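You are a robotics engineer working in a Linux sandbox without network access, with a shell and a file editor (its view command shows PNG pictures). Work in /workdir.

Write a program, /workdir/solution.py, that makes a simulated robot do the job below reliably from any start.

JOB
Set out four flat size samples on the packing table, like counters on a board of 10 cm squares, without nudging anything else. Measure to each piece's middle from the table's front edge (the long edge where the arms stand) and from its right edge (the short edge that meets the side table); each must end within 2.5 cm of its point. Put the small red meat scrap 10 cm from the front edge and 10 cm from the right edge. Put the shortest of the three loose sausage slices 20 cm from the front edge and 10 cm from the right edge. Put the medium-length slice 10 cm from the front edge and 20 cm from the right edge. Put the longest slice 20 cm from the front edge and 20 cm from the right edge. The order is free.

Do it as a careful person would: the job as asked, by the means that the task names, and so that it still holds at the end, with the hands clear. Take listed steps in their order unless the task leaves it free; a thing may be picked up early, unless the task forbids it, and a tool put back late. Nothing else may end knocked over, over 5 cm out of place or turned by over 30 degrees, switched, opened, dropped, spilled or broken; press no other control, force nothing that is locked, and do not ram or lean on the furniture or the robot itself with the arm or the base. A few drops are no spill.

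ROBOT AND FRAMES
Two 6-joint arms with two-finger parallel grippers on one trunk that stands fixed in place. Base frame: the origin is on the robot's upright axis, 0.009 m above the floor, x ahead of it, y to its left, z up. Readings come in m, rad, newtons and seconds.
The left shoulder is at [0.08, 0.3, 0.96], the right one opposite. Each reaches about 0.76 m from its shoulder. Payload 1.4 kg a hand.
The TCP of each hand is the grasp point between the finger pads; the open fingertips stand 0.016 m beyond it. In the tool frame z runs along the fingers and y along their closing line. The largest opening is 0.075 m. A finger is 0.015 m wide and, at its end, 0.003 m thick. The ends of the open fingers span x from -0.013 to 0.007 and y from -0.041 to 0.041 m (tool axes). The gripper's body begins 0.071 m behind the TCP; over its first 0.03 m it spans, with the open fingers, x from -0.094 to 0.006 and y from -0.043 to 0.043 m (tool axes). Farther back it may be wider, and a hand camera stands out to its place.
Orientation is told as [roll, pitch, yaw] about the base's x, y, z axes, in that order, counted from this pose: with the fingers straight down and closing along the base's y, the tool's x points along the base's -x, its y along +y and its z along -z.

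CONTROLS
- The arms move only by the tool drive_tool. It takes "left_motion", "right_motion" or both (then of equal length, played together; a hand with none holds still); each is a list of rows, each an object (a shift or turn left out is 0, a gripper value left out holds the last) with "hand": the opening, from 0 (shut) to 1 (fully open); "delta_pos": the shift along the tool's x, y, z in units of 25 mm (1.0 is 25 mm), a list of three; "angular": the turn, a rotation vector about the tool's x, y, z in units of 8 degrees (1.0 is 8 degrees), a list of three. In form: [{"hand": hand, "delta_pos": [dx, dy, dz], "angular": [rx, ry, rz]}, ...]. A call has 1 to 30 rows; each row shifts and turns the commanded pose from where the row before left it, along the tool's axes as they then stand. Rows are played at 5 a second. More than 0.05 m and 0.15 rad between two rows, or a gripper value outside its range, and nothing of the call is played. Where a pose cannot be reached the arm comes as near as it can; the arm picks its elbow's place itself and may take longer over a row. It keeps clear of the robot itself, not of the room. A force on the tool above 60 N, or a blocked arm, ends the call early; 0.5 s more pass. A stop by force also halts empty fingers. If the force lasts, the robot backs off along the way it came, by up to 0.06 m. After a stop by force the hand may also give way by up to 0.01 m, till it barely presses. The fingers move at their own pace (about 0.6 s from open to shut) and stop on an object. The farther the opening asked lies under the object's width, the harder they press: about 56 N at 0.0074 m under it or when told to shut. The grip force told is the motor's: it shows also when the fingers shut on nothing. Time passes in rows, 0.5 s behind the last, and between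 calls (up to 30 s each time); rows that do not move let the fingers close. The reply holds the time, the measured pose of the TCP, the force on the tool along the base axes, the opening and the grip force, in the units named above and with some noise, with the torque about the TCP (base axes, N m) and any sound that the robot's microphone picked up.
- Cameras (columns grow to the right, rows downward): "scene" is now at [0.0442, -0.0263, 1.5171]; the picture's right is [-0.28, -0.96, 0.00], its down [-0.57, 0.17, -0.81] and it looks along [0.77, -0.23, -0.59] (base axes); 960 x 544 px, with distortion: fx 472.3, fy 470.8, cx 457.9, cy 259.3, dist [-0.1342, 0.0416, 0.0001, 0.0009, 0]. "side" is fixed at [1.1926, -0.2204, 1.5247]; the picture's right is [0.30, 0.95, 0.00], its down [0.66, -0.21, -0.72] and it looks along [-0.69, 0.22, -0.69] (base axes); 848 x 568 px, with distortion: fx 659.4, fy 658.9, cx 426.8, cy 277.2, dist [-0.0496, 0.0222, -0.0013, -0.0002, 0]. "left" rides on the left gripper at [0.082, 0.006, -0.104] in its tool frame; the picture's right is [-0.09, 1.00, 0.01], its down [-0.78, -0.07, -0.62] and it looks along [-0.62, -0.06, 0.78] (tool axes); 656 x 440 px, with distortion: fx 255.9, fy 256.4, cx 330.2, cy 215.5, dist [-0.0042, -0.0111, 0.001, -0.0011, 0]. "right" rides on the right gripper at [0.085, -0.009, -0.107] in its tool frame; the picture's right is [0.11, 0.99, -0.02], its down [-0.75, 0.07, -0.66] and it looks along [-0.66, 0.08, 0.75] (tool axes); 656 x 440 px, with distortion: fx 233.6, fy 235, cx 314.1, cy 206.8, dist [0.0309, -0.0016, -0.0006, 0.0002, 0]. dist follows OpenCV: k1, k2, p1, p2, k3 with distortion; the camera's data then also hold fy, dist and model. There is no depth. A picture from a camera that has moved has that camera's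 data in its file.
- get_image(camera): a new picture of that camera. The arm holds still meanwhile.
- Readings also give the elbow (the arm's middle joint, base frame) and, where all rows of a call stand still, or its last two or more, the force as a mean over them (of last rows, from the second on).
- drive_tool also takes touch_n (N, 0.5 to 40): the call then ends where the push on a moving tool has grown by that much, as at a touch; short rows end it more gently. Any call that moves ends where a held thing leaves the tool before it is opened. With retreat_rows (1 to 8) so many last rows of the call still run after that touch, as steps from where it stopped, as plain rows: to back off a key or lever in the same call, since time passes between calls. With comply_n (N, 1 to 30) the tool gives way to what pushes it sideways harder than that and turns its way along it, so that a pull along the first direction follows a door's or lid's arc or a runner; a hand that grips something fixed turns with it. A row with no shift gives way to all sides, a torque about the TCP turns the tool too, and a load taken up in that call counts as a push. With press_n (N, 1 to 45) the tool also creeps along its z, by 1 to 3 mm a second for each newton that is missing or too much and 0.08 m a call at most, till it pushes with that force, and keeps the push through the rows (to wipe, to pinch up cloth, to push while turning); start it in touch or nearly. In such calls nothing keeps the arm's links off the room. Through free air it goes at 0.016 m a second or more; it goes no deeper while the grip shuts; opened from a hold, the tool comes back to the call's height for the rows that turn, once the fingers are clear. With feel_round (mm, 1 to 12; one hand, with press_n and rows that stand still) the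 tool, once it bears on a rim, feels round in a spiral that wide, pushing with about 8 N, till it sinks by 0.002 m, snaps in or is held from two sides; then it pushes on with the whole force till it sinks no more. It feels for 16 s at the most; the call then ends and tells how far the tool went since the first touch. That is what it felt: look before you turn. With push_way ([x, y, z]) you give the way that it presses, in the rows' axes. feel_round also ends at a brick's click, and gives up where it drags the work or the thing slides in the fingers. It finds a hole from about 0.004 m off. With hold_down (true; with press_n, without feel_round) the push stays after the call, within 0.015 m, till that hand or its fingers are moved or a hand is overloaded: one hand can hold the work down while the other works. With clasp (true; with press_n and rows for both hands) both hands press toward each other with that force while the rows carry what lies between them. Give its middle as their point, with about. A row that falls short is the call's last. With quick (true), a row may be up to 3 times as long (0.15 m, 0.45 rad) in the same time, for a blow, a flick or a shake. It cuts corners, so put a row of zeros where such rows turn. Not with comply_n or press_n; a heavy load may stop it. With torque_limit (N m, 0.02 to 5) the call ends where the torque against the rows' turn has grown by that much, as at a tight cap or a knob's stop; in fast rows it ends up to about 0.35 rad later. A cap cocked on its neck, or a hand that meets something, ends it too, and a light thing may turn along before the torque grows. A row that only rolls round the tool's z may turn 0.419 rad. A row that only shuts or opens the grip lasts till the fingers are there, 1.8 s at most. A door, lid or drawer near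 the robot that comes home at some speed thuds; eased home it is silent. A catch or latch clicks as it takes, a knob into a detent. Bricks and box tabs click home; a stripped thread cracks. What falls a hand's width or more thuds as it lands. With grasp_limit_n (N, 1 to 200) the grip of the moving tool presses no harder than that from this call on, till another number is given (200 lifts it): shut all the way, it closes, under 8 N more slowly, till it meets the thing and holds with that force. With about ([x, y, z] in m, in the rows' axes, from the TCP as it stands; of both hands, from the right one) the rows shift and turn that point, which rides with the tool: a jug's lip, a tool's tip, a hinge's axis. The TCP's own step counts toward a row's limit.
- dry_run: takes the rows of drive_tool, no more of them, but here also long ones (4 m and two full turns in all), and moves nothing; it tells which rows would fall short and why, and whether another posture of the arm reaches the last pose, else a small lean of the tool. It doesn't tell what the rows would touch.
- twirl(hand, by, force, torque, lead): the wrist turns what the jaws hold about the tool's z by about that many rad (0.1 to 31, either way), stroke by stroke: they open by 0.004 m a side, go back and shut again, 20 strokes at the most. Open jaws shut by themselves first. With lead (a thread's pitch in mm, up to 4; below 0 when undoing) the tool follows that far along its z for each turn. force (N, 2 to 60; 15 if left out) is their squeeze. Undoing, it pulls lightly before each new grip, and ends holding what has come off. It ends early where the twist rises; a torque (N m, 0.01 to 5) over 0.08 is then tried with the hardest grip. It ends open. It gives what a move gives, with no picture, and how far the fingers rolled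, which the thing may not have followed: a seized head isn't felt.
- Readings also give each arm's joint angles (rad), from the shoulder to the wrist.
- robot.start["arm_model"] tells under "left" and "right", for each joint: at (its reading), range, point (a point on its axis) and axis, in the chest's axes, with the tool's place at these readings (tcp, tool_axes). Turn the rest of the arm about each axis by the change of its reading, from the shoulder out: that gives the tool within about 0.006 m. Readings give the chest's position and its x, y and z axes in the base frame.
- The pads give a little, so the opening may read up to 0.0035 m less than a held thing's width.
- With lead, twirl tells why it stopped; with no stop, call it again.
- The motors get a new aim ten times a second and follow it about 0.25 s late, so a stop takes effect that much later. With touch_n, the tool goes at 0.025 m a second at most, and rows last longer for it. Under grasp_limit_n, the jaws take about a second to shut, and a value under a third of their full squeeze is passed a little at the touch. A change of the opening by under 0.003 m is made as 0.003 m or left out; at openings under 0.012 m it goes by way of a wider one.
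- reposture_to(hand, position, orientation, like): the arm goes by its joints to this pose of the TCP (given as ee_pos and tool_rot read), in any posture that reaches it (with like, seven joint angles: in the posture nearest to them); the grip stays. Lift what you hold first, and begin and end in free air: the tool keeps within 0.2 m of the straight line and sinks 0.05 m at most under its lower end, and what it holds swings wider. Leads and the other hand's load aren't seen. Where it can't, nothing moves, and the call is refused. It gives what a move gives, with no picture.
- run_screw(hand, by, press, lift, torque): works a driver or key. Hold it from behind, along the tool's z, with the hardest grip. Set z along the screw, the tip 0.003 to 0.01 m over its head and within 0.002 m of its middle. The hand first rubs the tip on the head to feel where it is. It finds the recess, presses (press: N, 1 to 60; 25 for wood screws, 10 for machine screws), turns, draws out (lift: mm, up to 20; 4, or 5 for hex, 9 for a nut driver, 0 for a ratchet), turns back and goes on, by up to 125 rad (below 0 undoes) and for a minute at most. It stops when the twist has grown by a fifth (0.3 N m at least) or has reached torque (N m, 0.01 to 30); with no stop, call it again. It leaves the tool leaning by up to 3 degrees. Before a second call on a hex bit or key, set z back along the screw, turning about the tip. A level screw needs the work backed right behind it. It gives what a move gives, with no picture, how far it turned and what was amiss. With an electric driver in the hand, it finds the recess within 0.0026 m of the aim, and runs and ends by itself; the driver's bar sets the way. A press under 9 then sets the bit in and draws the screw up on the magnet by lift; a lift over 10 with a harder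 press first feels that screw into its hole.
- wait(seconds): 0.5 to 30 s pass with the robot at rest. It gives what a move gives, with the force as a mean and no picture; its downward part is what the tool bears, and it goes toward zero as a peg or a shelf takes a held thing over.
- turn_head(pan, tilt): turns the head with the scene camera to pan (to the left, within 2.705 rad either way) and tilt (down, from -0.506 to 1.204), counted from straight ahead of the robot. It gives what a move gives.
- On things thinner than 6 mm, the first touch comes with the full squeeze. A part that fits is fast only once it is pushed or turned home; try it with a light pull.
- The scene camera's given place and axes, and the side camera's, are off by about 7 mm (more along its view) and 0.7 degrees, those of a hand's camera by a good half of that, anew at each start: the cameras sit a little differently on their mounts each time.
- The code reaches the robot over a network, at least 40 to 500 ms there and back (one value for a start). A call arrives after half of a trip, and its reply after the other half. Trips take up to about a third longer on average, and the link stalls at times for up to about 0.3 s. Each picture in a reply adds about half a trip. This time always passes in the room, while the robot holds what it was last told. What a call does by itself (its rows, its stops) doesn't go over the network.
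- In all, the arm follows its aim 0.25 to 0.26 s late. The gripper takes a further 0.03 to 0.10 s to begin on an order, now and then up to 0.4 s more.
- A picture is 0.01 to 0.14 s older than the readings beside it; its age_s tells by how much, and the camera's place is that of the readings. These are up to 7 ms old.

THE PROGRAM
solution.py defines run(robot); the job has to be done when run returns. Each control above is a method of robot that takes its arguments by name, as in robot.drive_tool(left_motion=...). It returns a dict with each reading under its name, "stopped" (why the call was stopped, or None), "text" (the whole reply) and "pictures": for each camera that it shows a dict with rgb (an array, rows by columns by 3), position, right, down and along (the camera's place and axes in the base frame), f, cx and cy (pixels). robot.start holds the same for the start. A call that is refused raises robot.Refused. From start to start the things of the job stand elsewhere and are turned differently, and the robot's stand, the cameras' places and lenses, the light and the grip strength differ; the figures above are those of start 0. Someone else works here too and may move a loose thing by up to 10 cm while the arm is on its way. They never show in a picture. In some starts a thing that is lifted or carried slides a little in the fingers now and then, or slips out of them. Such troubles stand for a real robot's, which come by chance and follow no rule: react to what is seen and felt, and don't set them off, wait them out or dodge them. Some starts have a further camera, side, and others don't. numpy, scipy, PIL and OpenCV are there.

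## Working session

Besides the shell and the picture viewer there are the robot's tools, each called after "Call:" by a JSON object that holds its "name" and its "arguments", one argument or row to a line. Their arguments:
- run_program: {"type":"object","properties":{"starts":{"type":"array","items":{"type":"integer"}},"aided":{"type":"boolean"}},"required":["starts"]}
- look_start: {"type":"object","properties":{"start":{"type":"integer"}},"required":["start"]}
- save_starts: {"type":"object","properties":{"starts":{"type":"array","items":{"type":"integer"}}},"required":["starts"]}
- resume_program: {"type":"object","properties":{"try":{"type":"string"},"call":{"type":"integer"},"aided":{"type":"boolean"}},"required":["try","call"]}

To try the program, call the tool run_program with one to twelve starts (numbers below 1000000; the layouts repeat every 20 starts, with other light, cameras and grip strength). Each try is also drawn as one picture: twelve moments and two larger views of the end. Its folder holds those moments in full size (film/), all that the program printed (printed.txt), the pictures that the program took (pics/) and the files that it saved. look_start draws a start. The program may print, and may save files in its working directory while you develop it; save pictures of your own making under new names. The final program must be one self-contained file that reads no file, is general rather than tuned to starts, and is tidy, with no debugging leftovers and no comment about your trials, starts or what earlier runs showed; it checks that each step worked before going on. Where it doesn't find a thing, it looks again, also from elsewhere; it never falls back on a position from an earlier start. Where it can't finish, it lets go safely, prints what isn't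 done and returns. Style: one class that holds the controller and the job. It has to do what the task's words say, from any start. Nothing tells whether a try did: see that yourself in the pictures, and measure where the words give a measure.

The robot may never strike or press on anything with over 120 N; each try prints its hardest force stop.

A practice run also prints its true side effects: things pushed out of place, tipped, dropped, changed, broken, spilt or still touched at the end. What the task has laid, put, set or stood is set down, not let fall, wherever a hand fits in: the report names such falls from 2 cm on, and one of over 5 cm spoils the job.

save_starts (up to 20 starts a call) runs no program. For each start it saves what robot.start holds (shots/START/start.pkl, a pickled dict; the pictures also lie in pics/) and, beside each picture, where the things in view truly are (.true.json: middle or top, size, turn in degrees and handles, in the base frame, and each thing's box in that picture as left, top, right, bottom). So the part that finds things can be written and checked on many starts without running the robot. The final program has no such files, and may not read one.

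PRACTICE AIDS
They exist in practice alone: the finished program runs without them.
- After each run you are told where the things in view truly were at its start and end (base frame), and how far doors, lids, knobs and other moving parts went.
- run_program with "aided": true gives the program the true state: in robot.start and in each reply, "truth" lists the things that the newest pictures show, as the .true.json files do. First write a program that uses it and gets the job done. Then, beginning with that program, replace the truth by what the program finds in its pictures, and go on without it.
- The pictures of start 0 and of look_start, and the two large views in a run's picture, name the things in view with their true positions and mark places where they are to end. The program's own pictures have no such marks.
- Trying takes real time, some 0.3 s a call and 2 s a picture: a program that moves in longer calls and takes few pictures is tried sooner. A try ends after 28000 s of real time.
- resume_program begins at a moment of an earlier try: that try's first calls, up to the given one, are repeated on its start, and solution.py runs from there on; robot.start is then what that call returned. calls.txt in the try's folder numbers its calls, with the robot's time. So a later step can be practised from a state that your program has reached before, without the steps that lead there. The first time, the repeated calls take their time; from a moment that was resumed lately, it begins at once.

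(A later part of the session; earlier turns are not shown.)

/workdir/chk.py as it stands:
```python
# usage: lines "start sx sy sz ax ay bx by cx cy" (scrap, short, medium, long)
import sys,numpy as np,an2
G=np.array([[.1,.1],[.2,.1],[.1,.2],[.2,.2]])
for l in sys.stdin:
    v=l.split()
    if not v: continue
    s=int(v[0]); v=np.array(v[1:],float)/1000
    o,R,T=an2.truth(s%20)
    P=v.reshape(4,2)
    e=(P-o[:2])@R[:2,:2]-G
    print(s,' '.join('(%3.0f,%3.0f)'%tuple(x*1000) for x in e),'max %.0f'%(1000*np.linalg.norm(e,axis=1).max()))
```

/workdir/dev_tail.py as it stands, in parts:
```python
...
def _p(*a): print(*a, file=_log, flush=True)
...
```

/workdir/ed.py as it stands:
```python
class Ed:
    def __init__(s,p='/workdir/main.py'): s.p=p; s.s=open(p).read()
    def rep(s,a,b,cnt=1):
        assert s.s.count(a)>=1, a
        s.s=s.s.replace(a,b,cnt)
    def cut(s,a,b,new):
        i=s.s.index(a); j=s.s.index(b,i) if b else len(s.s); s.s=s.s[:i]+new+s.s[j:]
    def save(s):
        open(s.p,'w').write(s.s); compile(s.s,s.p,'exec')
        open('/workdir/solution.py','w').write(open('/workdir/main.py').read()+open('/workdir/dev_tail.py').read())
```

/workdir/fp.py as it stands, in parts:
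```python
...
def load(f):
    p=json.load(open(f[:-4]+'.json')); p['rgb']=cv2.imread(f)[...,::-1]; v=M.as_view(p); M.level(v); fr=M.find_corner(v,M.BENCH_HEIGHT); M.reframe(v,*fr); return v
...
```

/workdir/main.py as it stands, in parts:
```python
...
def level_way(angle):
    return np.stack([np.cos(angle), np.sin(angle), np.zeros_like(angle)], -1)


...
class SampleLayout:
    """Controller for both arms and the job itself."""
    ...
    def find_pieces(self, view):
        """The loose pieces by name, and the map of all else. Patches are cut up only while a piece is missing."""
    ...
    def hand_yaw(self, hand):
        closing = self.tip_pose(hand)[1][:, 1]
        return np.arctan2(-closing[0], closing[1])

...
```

Call:
{"name": "run_program", "arguments": {
  "starts": [80,81,83,84,86,87,88,92,94,97]
}}

```text
start 80: the program ran to its end; ended at 188 s after 137 calls; force stops 0; side effects: none; picture: runs/034_start80/film.png
truly, at the start (base frame, m): sausage scrap middle [0.599, -0.213, 0.844], turned 113.0 degrees; packing table top [0.822, 0.59, 0.841], turned -90.0 degrees; loose sausage slice middle [0.675, -0.329, 0.844]; loose sausage slice middle [0.677, -0.219, 0.845]; loose sausage slice middle [0.656, -0.109, 0.846]; slice of the part-filled pouch middle [0.497, -0.069, 0.853]; slice of the part-filled pouch middle [0.504, -0.061, 0.846]; slice of the part-filled pouch middle [0.523, -0.054, 0.853]; part-filled pouch middle [0.516, -0.026, 0.853]; slice of the part-filled pouch middle [0.525, -0.035, 0.846]; slice of the part-filled pouch middle [0.542, -0.032, 0.853]; slice of the part-filled pouch middle [0.548, -0.012, 0.846]; slice of the part-filled pouch middle [0.56, -0.009, 0.853]
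truly, at the end (base frame, m): sausage scrap middle [0.506, -0.3, 0.844], turned 116.0 degrees; packing table top [0.822, 0.59, 0.841], turned -90.0 degrees; loose sausage slice middle [0.607, -0.306, 0.844]; loose sausage slice middle [0.508, -0.209, 0.845]; loose sausage slice middle [0.609, -0.2, 0.846]; top pouch of the fan middle [0.596, 0.494, 0.844]; lower pouch of the fan middle [0.599, 0.491, 0.842]; lower pouch of the fan middle [0.61, 0.484, 0.843]; lower pouch of the fan middle [0.612, 0.476, 0.843]; lower pouch of the fan middle [0.613, 0.475, 0.842]
truly, parts that move: kitchen scale tare button slides from 0 (shut) to 2 (open) mm: -0 at the start, -0 to -0 on the way, -0 at the end
The meat scrap lies 0.5 cm from its point.
The medium slice lies 1.1 cm from its point.
The shortest slice lies 0.6 cm from its point.
The longest slice lies 0.8 cm from its point.

start 81: the program ran to its end; ended at 195 s after 138 calls; force stops 0; side effects: none; picture: runs/034_start81/film.png
truly, at the start (base frame, m): sausage scrap middle [0.479, -0.159, 0.852], turned 69.0 degrees; packing table top [0.729, 0.62, 0.85], turned -84.0 degrees; loose sausage slice middle [0.678, -0.309, 0.853]; loose sausage slice middle [0.669, -0.2, 0.854]; loose sausage slice middle [0.637, -0.092, 0.854]; slice of the part-filled pouch middle [0.474, -0.069, 0.861]; slice of the part-filled pouch middle [0.48, -0.061, 0.854]; slice of the part-filled pouch middle [0.499, -0.051, 0.861]; part-filled pouch middle [0.488, -0.024, 0.861]; slice of the part-filled pouch middle [0.498, -0.033, 0.854]; slice of the part-filled pouch middle [0.515, -0.028, 0.861]; top pouch of the fan middle [0.513, 0.501, 0.852]; lower pouch of the fan middle [0.517, 0.498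, 0.85]; lower pouch of the fan middle [0.532, 0.485, 0.852]; lower pouch of the fan middle [0.533, 0.484, 0.851]; lower pouch of the fan middle [0.528, 0.493, 0.851]
truly, at the end (base frame, m): sausage scrap middle [0.502, -0.3, 0.852], turned 59.0 degrees; packing table top [0.729, 0.62, 0.85], turned -84.0 degrees; loose sausage slice middle [0.602, -0.294, 0.853]; loose sausage slice middle [0.49, -0.211, 0.854]; loose sausage slice middle [0.593, -0.187, 0.854]; top pouch of the fan middle [0.513, 0.501, 0.852]; lower pouch of the fan middle [0.517, 0.498, 0.85]; lower pouch of the fan middle [0.528, 0.493, 0.851]; lower pouch of the fan middle [0.532, 0.485, 0.852]; lower pouch of the fan middle [0.533, 0.484, 0.851]
truly, parts that move: kitchen scale tare button slides from 0 (shut) to 2 (open) mm: -0 at the start, -0 to -0 on the way, -0 at the end
Setback with the medium slice: it is not between the fingers.
The meat scrap lies 0.1 cm from its point.
The medium slice lies 1.0 cm from its point.
The shortest slice lies 0.3 cm from its point.
The longest slice lies 0.4 cm from its point.

start 83: the program ran to its end; ended at 273 s after 210 calls; force stops 0; side effects: none; picture: runs/034_start83/film.png
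truly, at the start (base frame, m): sausage scrap middle [0.521, -0.437, 0.856], turned -147.0 degrees; packing table top [0.704, 0.557, 0.853], turned -84.0 degrees; loose sausage slice middle [0.667, -0.373, 0.856]; loose sausage slice middle [0.656, -0.264, 0.857]; loose sausage slice middle [0.622, -0.157, 0.858]; top pouch of the fan middle [0.49, 0.435, 0.856]; lower pouch of the fan middle [0.493, 0.432, 0.854]; lower pouch of the fan middle [0.509, 0.419, 0.855]; lower pouch of the fan middle [0.505, 0.427, 0.855]; lower pouch of the fan middle [0.51, 0.418, 0.854]; sealed sausage pack middle [0.636, 0.545, 0.868], turned 19.0 degrees
truly, at the end (base frame, m): sausage scrap middle [0.492, -0.367, 0.856], turned -134.0 degrees; packing table top [0.704, 0.557, 0.853], turned -84.0 degrees; loose sausage slice middle [0.597, -0.359, 0.856]; loose sausage slice middle [0.481, -0.265, 0.857]; loose sausage slice middle [0.584, -0.255, 0.858]; top pouch of the fan middle [0.49, 0.435, 0.856]; lower pouch of the fan middle [0.493, 0.432, 0.854]; lower pouch of the fan middle [0.505, 0.427, 0.855]; lower pouch of the fan middle [0.509, 0.419, 0.855]; lower pouch of the fan middle [0.51, 0.418, 0.854]; sealed sausage pack middle [0.565, 0.7, 0.868], turned -167.0 degrees
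truly, parts that move: kitchen scale tare button slides from 0 (shut) to 2 (open) mm: -0 at the start, -0 to -0 on the way, -0 at the end
The meat scrap lies 0.1 cm from its point.
The medium slice lies 0.1 cm from its point.
The shortest slice lies 0.6 cm from its point.
The longest slice lies 0.6 cm from its point.

start 84: the program ran to its end; ended at 254 s after 172 calls; force stops 0; side effects: none; picture: runs/034_start84/film.png
truly, at the start (base frame, m): sausage scrap middle [0.46, -0.363, 0.856], turned 34.0 degrees; packing table top [0.715, 0.636, 0.854], turned -84.0 degrees; loose sausage slice middle [0.667, -0.293, 0.857]; loose sausage slice middle [0.657, -0.184, 0.858]; loose sausage slice middle [0.624, -0.077, 0.858]; slice of the part-filled pouch middle [0.462, -0.053, 0.865]; slice of the part-filled pouch middle [0.468, -0.045, 0.858]; slice of the part-filled pouch middle [0.486, -0.036, 0.866]; part-filled pouch middle [0.476, -0.009, 0.865]; slice of the part-filled pouch middle [0.486, -0.017, 0.858]; slice of the part-filled pouch middle [0.503, -0.013, 0.866]; slice of the part-filled pouch middle [0.506, 0.008, 0.858]; slice of the part-filled pouch middle [0.518, 0.012, 0.865]; top pouch of the fan middle [0.499, 0.517, 0.856]; lower pouch of the fan middle [0.503, 0.514, 0.854]; lower pouch of the fan middle [0.518, 0.501, 0.856]
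truly, at the end (base frame, m): sausage scrap middle [0.488, -0.287, 0.857], turned 17.0 degrees; packing table top [0.715, 0.636, 0.854], turned -84.0 degrees; loose sausage slice middle [0.586, -0.278, 0.857]; loose sausage slice middle [0.477, -0.19, 0.858]; loose sausage slice middle [0.573, -0.177, 0.858]; top pouch of the fan middle [0.499, 0.517, 0.856]; lower pouch of the fan middle [0.503, 0.514, 0.854]; lower pouch of the fan middle [0.514, 0.508, 0.855]; lower pouch of the fan middle [0.518, 0.501, 0.856]; lower pouch of the fan middle [0.519, 0.5, 0.855]
truly, parts that move: kitchen scale tare button slides from 0 (shut) to 2 (open) mm: -0 at the start, -0 to -0 on the way, -0 at the end
Setback with the medium slice: it is not between the fingers.
The meat scrap lies 0.1 cm from its point.
The medium slice lies 0.4 cm from its point.
The shortest slice lies 0.3 cm from its point.
The longest slice lies 0.3 cm from its point.

start 86: the program ran to its end; ended at 248 s after 184 calls; force stops 0; side effects: none; picture: runs/034_start86/film.png
truly, at the start (base frame, m): sausage scrap middle [0.586, -0.361, 0.844], turned 68.0 degrees; loose sausage slice middle [0.677, -0.317, 0.844]; loose sausage slice middle [0.668, -0.208, 0.845]; loose sausage slice middle [0.638, -0.1, 0.846]; top pouch of the fan middle [0.522, 0.496, 0.844]; lower pouch of the fan middle [0.525, 0.493, 0.842]; lower pouch of the fan middle [0.54, 0.479, 0.843]; lower pouch of the fan middle [0.541, 0.479, 0.842]; lower pouch of the fan middle [0.537, 0.487, 0.843]; part-filled pouch middle [0.49, -0.03, 0.852]; slice of the part-filled pouch middle [0.533, -0.009, 0.853]; slice of the part-filled pouch middle [0.521, -0.013, 0.845]; slice of the part-filled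 pouch middle [0.5, -0.038, 0.845]; slice of the part-filled pouch middle [0.517, -0.034, 0.853]; slice of the part-filled pouch middle [0.5, -0.057, 0.853]; slice of the part-filled pouch middle [0.482, -0.066, 0.845]
truly, at the end (base frame, m): sausage scrap middle [0.504, -0.306, 0.844], turned 23.0 degrees; packing table top [0.739, 0.612, 0.841], turned -85.0 degrees; loose sausage slice middle [0.603, -0.3, 0.844]; loose sausage slice middle [0.495, -0.21, 0.845]; loose sausage slice middle [0.593, -0.192, 0.846]; top pouch of the fan middle [0.522, 0.496, 0.844]; lower pouch of the fan middle [0.525, 0.493, 0.842]; lower pouch of the fan middle [0.537, 0.487, 0.843]; lower pouch of the fan middle [0.54, 0.479, 0.843]; lower pouch of the fan middle [0.541, 0.479, 0.842]
truly, parts that move: kitchen scale tare button slides from 0 (shut) to 2 (open) mm: -0 at the start, -0 to -0 on the way, -0 at the end
Setback with the meat scrap: the fingers found no hold on it.
The meat scrap lies 0.3 cm from its point.
The medium slice lies 0.7 cm from its point.
The shortest slice lies 0.4 cm from its point.
The longest slice lies 0.3 cm from its point.

start 87: the program ran to its end; ended at 228 s after 142 calls; force stops 0; side effects: none; picture: runs/034_start87/film.png
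truly, at the start (base frame, m): sausage scrap middle [0.355, -0.253, 0.855], turned 105.0 degrees; packing table top [0.695, 0.628, 0.852], turned -87.0 degrees; loose sausage slice middle [0.607, -0.299, 0.855]; loose sausage slice middle [0.602, -0.189, 0.856]; loose sausage slice middle [0.574, -0.081, 0.857]; slice of the part-filled pouch middle [0.413, -0.051, 0.863]; slice of the part-filled pouch middle [0.419, -0.043, 0.856]; slice of the part-filled pouch middle [0.438, -0.034, 0.864]; part-filled pouch middle [0.429, -0.007, 0.863]; slice of the part-filled pouch middle [0.439, -0.016, 0.856]; lower pouch of the fan middle [0.493, 0.501, 0.854]; lower pouch of the fan middle [0.494, 0.5, 0.853]; top pouch of the fan middle [0.475, 0.517, 0.855]; slice of the part-filled pouch middle [0.455, -0.012, 0.864]; lower pouch of the fan middle [0.478, 0.514, 0.852]; lower pouch of the fan middle [0.489, 0.508, 0.853]
truly, at the end (base frame, m): sausage scrap middle [0.43, -0.285, 0.855], turned 106.0 degrees; packing table top [0.695, 0.628, 0.852], turned -87.0 degrees; loose sausage slice middle [0.534, -0.28, 0.855]; loose sausage slice middle [0.425, -0.188, 0.856]; loose sausage slice middle [0.524, -0.176, 0.857]; top pouch of the fan middle [0.475, 0.517, 0.855]; lower pouch of the fan middle [0.478, 0.514, 0.852]; lower pouch of the fan middle [0.489, 0.508, 0.853]; lower pouch of the fan middle [0.493, 0.501, 0.854]; lower pouch of the fan middle [0.494, 0.5, 0.853]
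truly, parts that move: kitchen scale tare button slides from 0 (shut) to 2 (open) mm: -0 at the start, -0 to -0 on the way, -0 at the end
The meat scrap lies 0.1 cm from its point.
The medium slice lies 0.5 cm from its point.
The shortest slice lies 0.3 cm from its point.
The longest slice lies 0.2 cm from its point.

start 88: the program ran to its end; ended at 229 s after 170 calls; force stops 0; side effects: none; picture: runs/034_start88/film.png
truly, at the start (base frame, m): sausage scrap middle [0.467, -0.342, 0.853], turned -92.0 degrees; packing table top [0.708, 0.634, 0.851], turned -88.0 degrees; loose sausage slice middle [0.601, -0.291, 0.854]; loose sausage slice middle [0.598, -0.181, 0.854]; loose sausage slice middle [0.572, -0.072, 0.855]; lower pouch of the fan middle [0.503, 0.511, 0.853]; lower pouch of the fan middle [0.504, 0.51, 0.851]; top pouch of the fan middle [0.485, 0.528, 0.853]; lower pouch of the fan middle [0.488, 0.526, 0.851]; lower pouch of the fan middle [0.5, 0.519, 0.852]; part-filled pouch middle [0.428, 0.005, 0.862]; slice of the part-filled pouch middle [0.472, 0.024, 0.862]; slice of the part-filled pouch middle [0.46, 0.02, 0.855]; slice of the part-filled pouch middle [0.455, 0.0, 0.862]; slice of the part-filled pouch middle [0.438, -0.004, 0.855]; slice of the part-filled pouch middle [0.437, -0.022, 0.862]
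truly, at the end (base frame, m): sausage scrap middle [0.424, -0.274, 0.853], turned -85.0 degrees; packing table top [0.708, 0.634, 0.851], turned -88.0 degrees; loose sausage slice middle [0.526, -0.269, 0.854]; loose sausage slice middle [0.419, -0.171, 0.855]; loose sausage slice middle [0.517, -0.162, 0.855]; top pouch of the fan middle [0.485, 0.528, 0.853]; lower pouch of the fan middle [0.488, 0.526, 0.851]; lower pouch of the fan middle [0.5, 0.519, 0.852]; lower pouch of the fan middle [0.503, 0.511, 0.853]; lower pouch of the fan middle [0.504, 0.51, 0.851]
Setback with the medium slice: it is not between the fingers.
The meat scrap lies 0.3 cm from its point.
The medium slice lies 0.3 cm from its point.
The shortest slice lies 0.1 cm from its point.
The longest slice lies 0.6 cm from its point.

start 92: the program ran to its end; ended at 178 s after 141 calls; force stops 0; side effects: none; picture: runs/034_start92/film.png
truly, at the start (base frame, m): sausage scrap middle [0.366, 0.126, 0.852], turned -8.0 degrees; packing table top [0.64, 1.131, 0.849], turned -83.0 degrees; loose sausage slice middle [0.609, 0.201, 0.852]; loose sausage slice middle [0.597, 0.31, 0.853]; loose sausage slice middle [0.563, 0.417, 0.854]; slice of the part-filled pouch middle [0.399, 0.437, 0.861]; slice of the part-filled pouch middle [0.424, 0.455, 0.861]; part-filled pouch middle [0.413, 0.482, 0.86]; slice of the part-filled pouch middle [0.423, 0.474, 0.853]; slice of the part-filled pouch middle [0.44, 0.479, 0.861]; slice of the part-filled pouch middle [0.443, 0.5, 0.853]; slice of the part-filled pouch middle [0.455, 0.504, 0.861]; steel tray middle [0.623, -0.603, 0.869], turned -79.0 degrees
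truly, at the end (base frame, m): sausage scrap middle [0.43, 0.203, 0.852], turned -4.0 degrees; packing table top [0.64, 1.131, 0.849], turned -83.0 degrees; loose sausage slice middle [0.532, 0.221, 0.852]; loose sausage slice middle [0.42, 0.308, 0.853]; loose sausage slice middle [0.516, 0.325, 0.854]; slice of the part-filled pouch middle [0.399, 0.437, 0.861]; part-filled pouch middle [0.413, 0.482, 0.86]; slice of the part-filled pouch middle [0.406, 0.445, 0.853]; slice of the part-filled pouch middle [0.424, 0.455, 0.861]; slice of the part-filled pouch middle [0.423, 0.474, 0.853]; slice of the part-filled pouch middle [0.44, 0.479, 0.861]; slice of the part-filled pouch middle [0.443, 0.5, 0.853]; slice of the part-filled pouch middle [0.455, 0.504, 0.861]; steel tray middle [0.623, -0.603, 0.869], turned -79.0 degrees
truly, parts that move: kitchen scale tare button slides from 0 (shut) to 2 (open) mm: -0 at the start, -0 to -0 on the way, -0 at the end
The meat scrap lies 0.5 cm from its point.
The medium slice lies 0.1 cm from its point.
The shortest slice lies 0.2 cm from its point.
The longest slice lies 0.7 cm from its point.

start 94: the program ran to its end; ended at 229 s after 142 calls; force stops 0; side effects: none; picture: runs/034_start94/film.png
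truly, at the start (base frame, m): sausage scrap middle [0.554, 0.258, 0.851], turned -24.0 degrees; loose sausage slice middle [0.668, 0.125, 0.852]; loose sausage slice middle [0.658, 0.234, 0.853]; loose sausage slice middle [0.627, 0.342, 0.853]; slice of the part-filled pouch middle [0.464, 0.366, 0.86]; slice of the part-filled pouch middle [0.471, 0.374, 0.853]; part-filled pouch middle [0.479, 0.411, 0.86]; slice of the part-filled pouch middle [0.489, 0.384, 0.861]; slice of the part-filled pouch middle [0.489, 0.402, 0.853]; slice of the part-filled pouch middle [0.506, 0.407, 0.861]; slice of the part-filled pouch middle [0.521, 0.432, 0.86]
truly, at the end (base frame, m): sausage scrap middle [0.489, 0.133, 0.852], turned -19.0 degrees; packing table top [0.723, 1.054, 0.849], turned -85.0 degrees; loose sausage slice middle [0.59, 0.142, 0.852]; loose sausage slice middle [0.482, 0.234, 0.853]; loose sausage slice middle [0.577, 0.244, 0.853]; part-filled pouch middle [0.479, 0.411, 0.86]; slice of the part-filled pouch middle [0.464, 0.366, 0.86]; slice of the part-filled pouch middle [0.471, 0.374, 0.853]; slice of the part-filled pouch middle [0.489, 0.402, 0.853]; slice of the part-filled pouch middle [0.489, 0.384, 0.861]; slice of the part-filled pouch middle [0.506, 0.407, 0.861]; slice of the part-filled pouch middle [0.51, 0.427, 0.853]; slice of the part-filled pouch middle [0.521, 0.432, 0.86]
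truly, parts that move: kitchen scale tare button slides from 0 (shut) to 2 (open) mm: -0 at the start, -0 to -0 on the way, -0 at the end
The meat scrap lies 0.2 cm from its point.
The medium slice lies 0.2 cm from its point.
The shortest slice lies 0.1 cm from its point.
The longest slice lies 0.3 cm from its point.

start 97: the program ran to its end; ended at 241 s after 147 calls; force stops 0; side effects: none; picture: runs/034_start97/film.png
truly, at the start (base frame, m): sausage scrap middle [0.447, -0.379, 0.848], turned 62.0 degrees; packing table top [0.715, 0.603, 0.846], turned -88.0 degrees; loose sausage slice middle [0.602, -0.32, 0.849]; loose sausage slice middle [0.6, -0.211, 0.85]; loose sausage slice middle [0.575, -0.101, 0.85]; part-filled pouch middle [0.432, -0.023, 0.857]; slice of the part-filled pouch middle [0.414, -0.067, 0.857]; slice of the part-filled pouch middle [0.422, -0.059, 0.85]; slice of the part-filled pouch middle [0.441, -0.032, 0.85]; slice of the part-filled pouch middle [0.44, -0.051, 0.858]; slice of the part-filled pouch middle [0.458, -0.029, 0.858]; slice of the part-filled pouch middle [0.464, -0.009, 0.85]; slice of the part-filled pouch middle [0.475, -0.005, 0.857]
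truly, at the end (base frame, m): sausage scrap middle [0.426, -0.306, 0.849], turned 83.0 degrees; loose sausage slice middle [0.524, -0.302, 0.849]; loose sausage slice middle [0.423, -0.207, 0.85]; loose sausage slice middle [0.522, -0.194, 0.85]; top pouch of the fan middle [0.492, 0.499, 0.848]; lower pouch of the fan middle [0.496, 0.497, 0.846]; lower pouch of the fan middle [0.507, 0.49, 0.847]; lower pouch of the fan middle [0.51, 0.482, 0.848]; lower pouch of the fan middle [0.511, 0.481, 0.847]
truly, parts that move: kitchen scale tare button slides from 0 (shut) to 2 (open) mm: -0 at the start, -0 to -0 on the way, -0 at the end
The meat scrap lies 0.6 cm from its point.
The medium slice lies 0.8 cm from its point.
The shortest slice lies 0.5 cm from its point.
The longest slice lies 0.2 cm from its point.
```

```bash
cd /workdir && python chk.py <<'E'
80 506 -300 607 -306 508 -209 609 -200
81 502 -300 602 -294 490 -211 593 -187
83 492 -367 597 -359 481 -265 584 -255
84 488 -287 586 -278 477 -190 573 -177
86 504 -306 603 -300 495 -210 593 -192
87 430 -285 534 -280 425 -188 524 -176
88 424 -274 526 -269 419 -171 517 -162
92 430 203 532 221 420 308 516 325
94 489 133 590 142 482 234 577 244
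97 426 -306 524 -302 423 -207 522 -194
E
cat > seq.py <<'E'
import sys,glob,numpy as np,fp,main as M
for d in sys.argv[1:]:
    s=M.SampleLayout.__new__(M.SampleLayout); s.sizes={}; last=None; out=[]
    for f in sorted(glob.glob(d+'/pics/*scene.png'))[2:]:
        F=s.find_pieces(fp.load(f))[0]
        if len(F)<4: out.append(f[-13:-10]+' MISSING'); continue
        if last:
            n=max(F,key=lambda n:np.linalg.norm(F[n].at-last[n].at)); p=F[n]
            out.append('%s %s(%.0f,%.0f)%.0fx%.0f'%(f[-13:-10],n[:3],*(p.at[:2]*1000),p.length*1000,p.width*1000))
        last=F
    print(d[-3:],' | '.join(out))
E
python seq.py runs/034_start8[13468]; ls runs/034_start81/pics/*.png | xargs -n1 basename | tr '\n' ' ' | sed 's/.png//g'; echo;  ls runs/034_start88/pics/*.png | xargs -n1 basename | tr '\n' ' '| sed 's/.png//g'; echo;  ls runs/034_start84/pics/*.png | xargs -n1 basename | tr '\n' ' '| sed 's/.png//g'
```

```text
80 (  7,  3) (  8, -2) (  9, -6) ( 10,  4) max 11
81 (  2,  1) (  2, -3) ( -2,-10) (  3,  5) max 10
83 (  3,  1) (  8, -3) (  4,  3) (  7,  2) max 9
84 ( -1, -0) ( -3, -1) ( -2, -2) ( -5,  1) max 5
86 (  5,  1) (  5, -1) (  5, -3) (  4,  7) max 8
87 (  1, -1) (  5, -2) (  1, -4) (  1,  3) max 5
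88 (  0, -1) (  2, -0) ( -1,  2) ( -2,  7) max 8
92 ( -1, -2) (  2,  4) (  1,  3) ( -1,  9) max 9
94 ( -1, -0) (  1, -1) (  2,  1) ( -3,  2) max 3
97 (  1, -5) ( -1, -4) (  1, -6) (  0,  4) max 6
t81 054 mea(100,101)14x10 | 090 med(97,190)84x30 | 126 sho(199,97)58x19 | 163 lon(203,203)110x37
t83 055 mea(99,92)14x10 | 095 mea(100,99)13x10 | 134 med(106,189)91x29 | 169 med(100,201)93x28 | 205 sho(204,96)59x19 | 242 lon(206,199)107x37
t84 056 mea(99,99)17x9 | 092 med(237,185)89x30 | 129 med(97,198)90x31 | 165 sho(198,98)58x21 | 202 lon(197,201)110x38
t86 065 mea(182,73)14x10 | 103 mea(103,99)15x9 | 139 med(102,193)87x27 | 177 sho(200,97)56x19 | 214 lon(201,202)108x36
t88 048 mea(100,98)15x9 | 084 med(268,186)90x28 | 123 med(97,201)90x28 | 161 sho(201,99)58x19 | 197 lon(197,205)109x36
000_left 000_right 000_scene 000_side 009_scene 012_scene 017_right 021_right 029_right 050_right 054_scene 059_right 062_right 068_right 075_right 079_right 090_scene 095_right 098_right 104_right 110_right 113_right 122_right 126_scene 131_right 134_right 140_right 145_right 149_right 160_right 163_scene 
000_left 000_right 000_scene 000_side 008_scene 011_scene 016_right 019_right 026_right 044_right 048_scene 053_right 056_right 062_right 068_right 072_right 084_scene 089_right 092_right 098_right 104_right 108_right 119_right 123_scene 128_right 131_right 138_right 143_right 147_right 158_right 161_scene 165_right 169_right 174_right 181_right 185_right 194_right 197_scene 
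000_left 000_right 000_scene 000_side 009_scene 012_scene 017_right 021_right 027_right 034_right 052_right 056_scene 061_right 064_right 070_right 077_right 081_right 092_scene 097_right 100_right 107_right 113_right 116_right 126_right 129_scene 133_right 137_right 143_right 149_right 152_right 161_right 165_scene 169_right 173_right 179_right 186_right 189_right 198_right 202_scene 
```

```bash
cd /workdir && python - <<'E'
import cv2,numpy as np,glob
rows=[]
L=[('034_start81',('068','075','079')),('034_start88',('062','068','072')),('034_start84',('070','077','081'))]
fs=sorted(glob.glob('runs/031_start73/pics/*right.png')); L.append(('031_start73',[f[-13:-10] for f in fs if '052'<f[-13:-10]<'087'][-3:]))
for r,ns in L:
    rows.append(np.vstack([cv2.imread(f'runs/{r}/pics/{n}_right.png')[90:330,170:490] for n in ns]))
cv2.imwrite('/tmp/m.png',np.hstack(rows))
E
```

```text
(no output)
```

View /tmp/m.png

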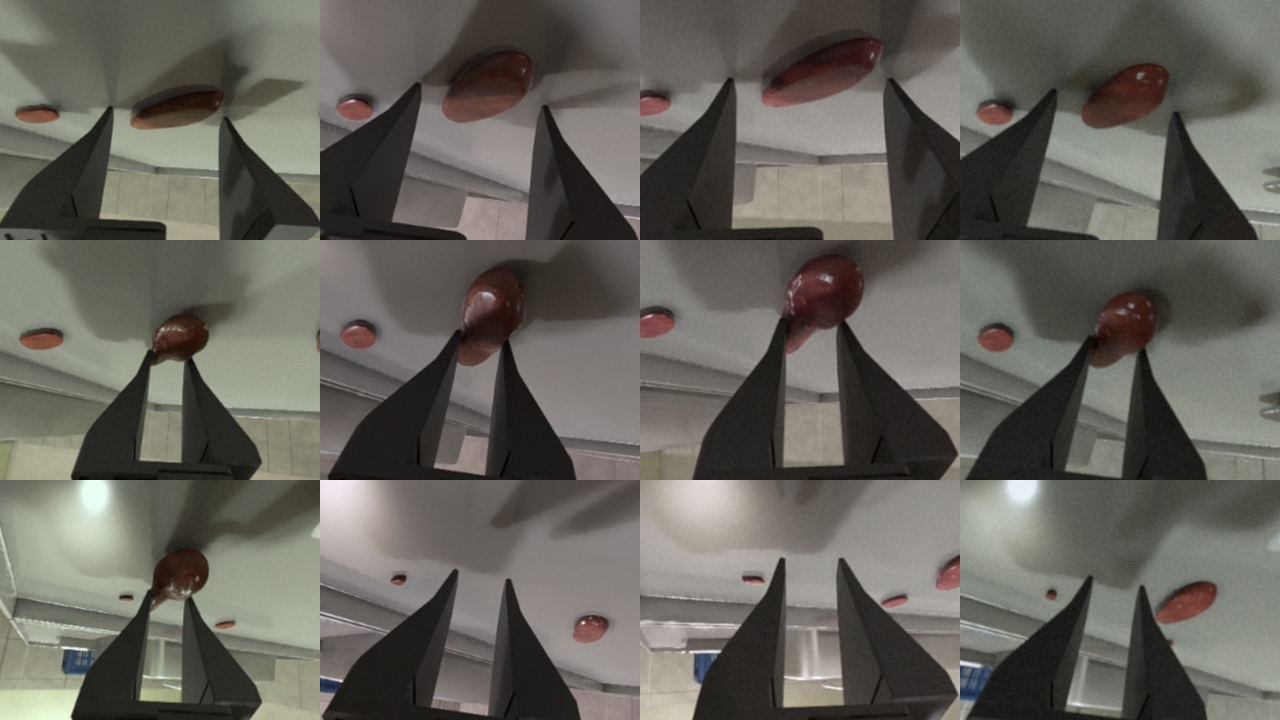

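```bash
cd /workdir && cat > droop_tail.py <<'E'

_plan = SampleLayout.plan_grip
def plan_grip(s, piece, spot, hands, off_middle=0.0):
    return _plan(s, piece, spot, hands, off_middle or (0 if piece.firm else OFF * piece.length))
SampleLayout.plan_grip = plan_grip
_ch = SampleLayout.check_hold
def check_hold(s, piece, grip):
    if not piece.firm:
        r = s.robot.get_image(camera=grip.hand); tcp = np.array(s.reading[grip.hand + '_ee_pos'])
        T = [t for t in r['truth'] if 'loose' in t['name']]
        if T:
            t = min(T, key=lambda t: np.linalg.norm(np.array(t['centre']) - tcp)); c = np.array(t['corners']); c = c[np.argsort(c @ (s.axes @ level_way(s.hand_yaw(grip.hand))))]
            _p('  droop', piece.name[:3], 'near %.0f far %.0f mid %.0f top %.0f' % (c[:2, 2].mean() * 1000, c[2:, 2].mean() * 1000, t['centre'][2] * 1000, t['top_z'] * 1000))
    _ch(s, piece, grip)
SampleLayout.check_hold = check_hold
OFF = 0.07
E
cat main.py dev_tail.py droop_tail.py > solution.py
```

```text
(no output)
```

Call:
{"name": "run_program", "arguments": {
  "starts": [61,64,73,84,88],
  "aided": true
}}

```text
start 61: the program ran to its end; ended at 190 s after 142 calls; force stops 0; side effects: none; picture: runs/035_start61/film.png
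truly, at the start (base frame, m): sausage scrap middle [0.479, -0.159, 0.852], turned 69.0 degrees; loose sausage slice middle [0.678, -0.309, 0.853]; loose sausage slice middle [0.669, -0.2, 0.854]; loose sausage slice middle [0.637, -0.092, 0.854]; top pouch of the fan middle [0.513, 0.501, 0.852]; lower pouch of the fan middle [0.516, 0.499, 0.85]; lower pouch of the fan middle [0.532, 0.485, 0.852]; lower pouch of the fan middle [0.533, 0.485, 0.851]; lower pouch of the fan middle [0.528, 0.493, 0.851]; part-filled pouch middle [0.488, -0.024, 0.861]; slice of the part-filled pouch middle [0.53, -0.003, 0.861]; slice of the part-filled pouch middle [0.519, -0.007, 0.854]; slice of the part-filled pouch middle [0.498, -0.033, 0.854]; slice of the part-filled pouch middle [0.515, -0.028, 0.861]; slice of the part-filled pouch middle [0.499, -0.051, 0.861]; slice of the part-filled pouch middle [0.48, -0.061, 0.854]
truly, at the end (base frame, m): sausage scrap middle [0.5, -0.3, 0.852], turned 61.0 degrees; loose sausage slice middle [0.601, -0.292, 0.853]; loose sausage slice middle [0.491, -0.206, 0.854]; loose sausage slice middle [0.589, -0.19, 0.854]; top pouch of the fan middle [0.513, 0.501, 0.852]; lower pouch of the fan middle [0.516, 0.499, 0.85]; lower pouch of the fan middle [0.528, 0.493, 0.851]; lower pouch of the fan middle [0.532, 0.485, 0.852]; lower pouch of the fan middle [0.533, 0.485, 0.851]
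truly, parts that move: kitchen scale tare button slides from 0 (shut) to 2 (open) mm: -0 at the start, -0 to -0 on the way, -0 at the end
The meat scrap lies 0.3 cm from its point.
The medium slice lies 0.6 cm from its point.
The shortest slice lies 0.2 cm from its point.
The longest slice lies 0.2 cm from its point.

start 64: the program ran to its end; ended at 208 s after 151 calls; force stops 0; side effects: none; picture: runs/035_start64/film.png
truly, at the start (base frame, m): sausage scrap middle [0.46, -0.363, 0.856], turned 34.0 degrees; loose sausage slice middle [0.667, -0.293, 0.857]; loose sausage slice middle [0.657, -0.184, 0.858]; loose sausage slice middle [0.624, -0.077, 0.858]; top pouch of the fan middle [0.499, 0.517, 0.856]; lower pouch of the fan middle [0.503, 0.514, 0.854]; lower pouch of the fan middle [0.518, 0.501, 0.856]; lower pouch of the fan middle [0.519, 0.5, 0.855]; lower pouch of the fan middle [0.514, 0.508, 0.855]; part-filled pouch middle [0.476, -0.009, 0.865]; slice of the part-filled pouch middle [0.518, 0.012, 0.865]; slice of the part-filled pouch middle [0.506, 0.008, 0.858]; slice of the part-filled pouch middle [0.486, -0.017, 0.858]; slice of the part-filled pouch middle [0.503, -0.013, 0.866]; slice of the part-filled pouch middle [0.486, -0.036, 0.866]; slice of the part-filled pouch middle [0.468, -0.045, 0.858]
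truly, at the end (base frame, m): sausage scrap middle [0.489, -0.287, 0.857], turned 22.0 degrees; packing table top [0.715, 0.636, 0.854], turned -84.0 degrees; loose sausage slice middle [0.585, -0.283, 0.857]; loose sausage slice middle [0.476, -0.191, 0.858]; loose sausage slice middle [0.571, -0.179, 0.858]; top pouch of the fan middle [0.499, 0.517, 0.856]; lower pouch of the fan middle [0.503, 0.514, 0.854]; lower pouch of the fan middle [0.514, 0.508, 0.855]; lower pouch of the fan middle [0.518, 0.501, 0.856]; lower pouch of the fan middle [0.519, 0.5, 0.855]
truly, parts that move: kitchen scale tare button slides from 0 (shut) to 2 (open) mm: -0 at the start, -0 to -0 on the way, -0 at the end
The meat scrap lies 0.1 cm from its point.
The medium slice lies 0.5 cm from its point.
The shortest slice lies 0.6 cm from its point.
The longest slice lies 0.5 cm from its point.

start 73: the program ran to its end; ended at 214 s after 155 calls; force stops 0; side effects: none; picture: runs/035_start73/film.png
truly, at the start (base frame, m): sausage scrap middle [0.463, -0.177, 0.861], turned -75.0 degrees; loose sausage slice middle [0.572, -0.266, 0.861]; loose sausage slice middle [0.583, -0.157, 0.862]; loose sausage slice middle [0.571, -0.045, 0.863]; slice of the part-filled pouch middle [0.482, 0.062, 0.87]; slice of the part-filled pouch middle [0.47, 0.06, 0.862]; part-filled pouch middle [0.437, 0.049, 0.869]; slice of the part-filled pouch middle [0.445, 0.039, 0.862]; slice of the part-filled pouch middle [0.463, 0.04, 0.87]; slice of the part-filled pouch middle [0.442, 0.02, 0.87]; slice of the part-filled pouch middle [0.423, 0.014, 0.862]; slice of the part-filled pouch middle [0.415, 0.008, 0.87]; lower pouch of the fan middle [0.573, 0.541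, 0.859]; lower pouch of the fan middle [0.572, 0.542, 0.86]; lower pouch of the fan middle [0.57, 0.55, 0.86]; lower pouch of the fan middle [0.56, 0.558, 0.859]
truly, at the end (base frame, m): sausage scrap middle [0.392, -0.227, 0.861], turned -73.0 degrees; packing table top [0.79, 0.639, 0.858], turned -95.0 degrees; loose sausage slice middle [0.491, -0.239, 0.861]; loose sausage slice middle [0.401, -0.13, 0.862]; loose sausage slice middle [0.496, -0.142, 0.863]; top pouch of the fan middle [0.557, 0.561, 0.861]; lower pouch of the fan middle [0.56, 0.558, 0.859]; lower pouch of the fan middle [0.57, 0.55, 0.86]; lower pouch of the fan middle [0.572, 0.542, 0.86]; lower pouch of the fan middle [0.573, 0.541, 0.859]
truly, parts that move: kitchen scale tare button slides from 0 (shut) to 2 (open) mm: -0 at the start, -0 to -0 on the way, -0 at the end
The meat scrap lies 0.6 cm from its point.
The medium slice lies 0.5 cm from its point.
The shortest slice lies 0.4 cm from its point.
The longest slice lies 0.6 cm from its point.

start 84: the program ran to its end; ended at 215 s after 143 calls; force stops 0; side effects: none; picture: runs/035_start84/film.png
truly, at the start (base frame, m): sausage scrap middle [0.46, -0.363, 0.856], turned 34.0 degrees; packing table top [0.715, 0.636, 0.854], turned -84.0 degrees; loose sausage slice middle [0.667, -0.293, 0.857]; loose sausage slice middle [0.657, -0.184, 0.858]; loose sausage slice middle [0.624, -0.077, 0.858]; slice of the part-filled pouch middle [0.462, -0.053, 0.865]; slice of the part-filled pouch middle [0.468, -0.045, 0.858]; slice of the part-filled pouch middle [0.486, -0.036, 0.866]; part-filled pouch middle [0.476, -0.009, 0.865]; slice of the part-filled pouch middle [0.486, -0.017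, 0.858]; slice of the part-filled pouch middle [0.503, -0.013, 0.866]; slice of the part-filled pouch middle [0.506, 0.008, 0.858]; slice of the part-filled pouch middle [0.518, 0.012, 0.865]; top pouch of the fan middle [0.499, 0.517, 0.856]; lower pouch of the fan middle [0.503, 0.514, 0.854]; lower pouch of the fan middle [0.518, 0.501, 0.856]
truly, at the end (base frame, m): sausage scrap middle [0.487, -0.289, 0.857], turned 13.0 degrees; packing table top [0.715, 0.636, 0.854], turned -84.0 degrees; loose sausage slice middle [0.587, -0.278, 0.857]; loose sausage slice middle [0.475, -0.194, 0.858]; loose sausage slice middle [0.575, -0.178, 0.858]; top pouch of the fan middle [0.499, 0.517, 0.856]; lower pouch of the fan middle [0.503, 0.514, 0.854]; lower pouch of the fan middle [0.514, 0.508, 0.855]; lower pouch of the fan middle [0.518, 0.501, 0.856]; lower pouch of the fan middle [0.519, 0.5, 0.855]
truly, parts that move: kitchen scale tare button slides from 0 (shut) to 2 (open) mm: -0 at the start, -0 to -0 on the way, -0 at the end
The meat scrap lies 0.3 cm from its point.
The medium slice lies 0.9 cm from its point.
The shortest slice lies 0.3 cm from its point.
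The longest slice lies 0.3 cm from its point.

start 88: the program ran to its end; ended at 186 s after 144 calls; force stops 0; side effects: none; picture: runs/035_start88/film.png
truly, at the start (base frame, m): sausage scrap middle [0.467, -0.342, 0.853], turned -92.0 degrees; packing table top [0.708, 0.634, 0.851], turned -88.0 degrees; loose sausage slice middle [0.601, -0.291, 0.854]; loose sausage slice middle [0.598, -0.181, 0.854]; loose sausage slice middle [0.572, -0.072, 0.855]; lower pouch of the fan middle [0.503, 0.511, 0.853]; lower pouch of the fan middle [0.504, 0.51, 0.851]; top pouch of the fan middle [0.485, 0.528, 0.853]; lower pouch of the fan middle [0.488, 0.526, 0.851]; lower pouch of the fan middle [0.5, 0.519, 0.852]; part-filled pouch middle [0.428, 0.005, 0.862]; slice of the part-filled pouch middle [0.472, 0.024, 0.862]; slice of the part-filled pouch middle [0.46, 0.02, 0.855]; slice of the part-filled pouch middle [0.455, 0.0, 0.862]; slice of the part-filled pouch middle [0.438, -0.004, 0.855]; slice of the part-filled pouch middle [0.437, -0.022, 0.862]
truly, at the end (base frame, m): sausage scrap middle [0.424, -0.272, 0.853], turned -79.0 degrees; packing table top [0.708, 0.634, 0.851], turned -88.0 degrees; loose sausage slice middle [0.524, -0.268, 0.854]; loose sausage slice middle [0.42, -0.173, 0.855]; loose sausage slice middle [0.517, -0.163, 0.855]; top pouch of the fan middle [0.485, 0.528, 0.853]; lower pouch of the fan middle [0.488, 0.526, 0.851]; lower pouch of the fan middle [0.5, 0.519, 0.852]; lower pouch of the fan middle [0.503, 0.511, 0.853]; lower pouch of the fan middle [0.504, 0.51, 0.851]
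The meat scrap lies 0.2 cm from its point.
The medium slice lies 0.2 cm from its point.
The shortest slice lies 0.1 cm from its point.
The longest slice lies 0.5 cm from its point.
```

```bash
cd /workdir && cp main_v10.py solution.py; for p in 61:850 64:854 73:858 84:854 88:851; do grep -ah droop runs/035_start${p%:*}/debug.txt | awk -v z=${p#*:} '{printf "%s n%d f%d m%d | ",$2,$4-z,$6-z,$8-z}'; echo; done; python moves.py -sl runs/035* | grep med | cut -c1-70
```

```text
med n14 f5 m13 | med n20 f4 m15 | sho n19 f10 m15 | sho n19 f10 m16 | lon n11 f9 m13 | lon n15 f11 m16 | 
med n20 f3 m13 | med n18 f8 m11 | sho n21 f12 m18 | sho n21 f11 m17 | lon n11 f11 m13 | lon n14 f13 m16 | 
med n23 f7 m15 | med n26 f8 m16 | sho n21 f14 m18 | sho n21 f13 m17 | lon n12 f11 m14 | lon n18 f17 m20 | 
med n23 f3 m15 | med n25 f3 m16 | sho n18 f10 m15 | sho n19 f10 m15 | lon n11 f10 m13 | lon n15 f13 m17 | 
med n20 f6 m14 | med n30 f7 m18 | sho n20 f11 m16 | sho n25 f16 m21 | lon n7 f6 m9 | lon n17 f17 m20 | 
s61 t54 med r (276,185) 86x34 y-20 t39 a-33 td1 27.0/0.6x1 24.3/0.5, 2
s64 t67 med r (278,187) 87x34 y-30 t39 a-23 td1 25.9/1.1x1 25.9/0.2, 2
s73 t73 med r (284,190) 86x34 y-35 t30 a-18 td1 24.5/1.0x2 24.2/0.5, 2
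s84 t57 med r (278,186) 86x34 y-25 t39 a-28 td1 24.1/0.6x2 24.1/0.3, 2
s88 t54 med r (276,185) 82x32 y-40 t33 a-13 td1 22.6/0.7x2 22.3/0.4, 2
```

```bash
cd /workdir && python - <<'E'
from ed import Ed
e=Ed()
e.rep("""more at each try
""","""more at each try
OFF_MIDDLE = (0.06, 0.2)    # share of its length by which a slice is pinched off its middle: as a rule, at most
""")
e.rep("def plan_grip(self, piece, spot, hands, off_middle=0.0):","def plan_grip(self, piece, spot, hands, off_share=OFF_MIDDLE[0]):")
e.rep('''        A slice whose middle is out of reach is taken nearer its end. Where the jaws cannot stand
        square to the scrap they stand off to one side, so that a finger rakes it straight.
        """
''','''        A slice is taken just short of its middle, so that its near end does not droop and dig in,
        and nearer that end if it is out of reach otherwise. Where the jaws cannot stand square to
        the scrap they stand off to one side, so that a finger rakes it straight.
        """
        off_middle = 0 if piece.firm else off_share * piece.length
''')
e.rep("""        if best is None and not piece.firm and not off_middle:
            return self.plan_grip(piece, spot, hands, 0.2 * piece.length)
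""","""        if best is None and not piece.firm and off_share < OFF_MIDDLE[1]:
            return self.plan_grip(piece, spot, hands, OFF_MIDDLE[1])
""")
e.save()
E
awk 'length>120{print FNR": "length}' main.py; cp main.py main_v11.py; cp main.py solution.py; python -c "import solution"; diff main_v10.py solution.py | grep -c '^[<>]'
```

```text
13
```

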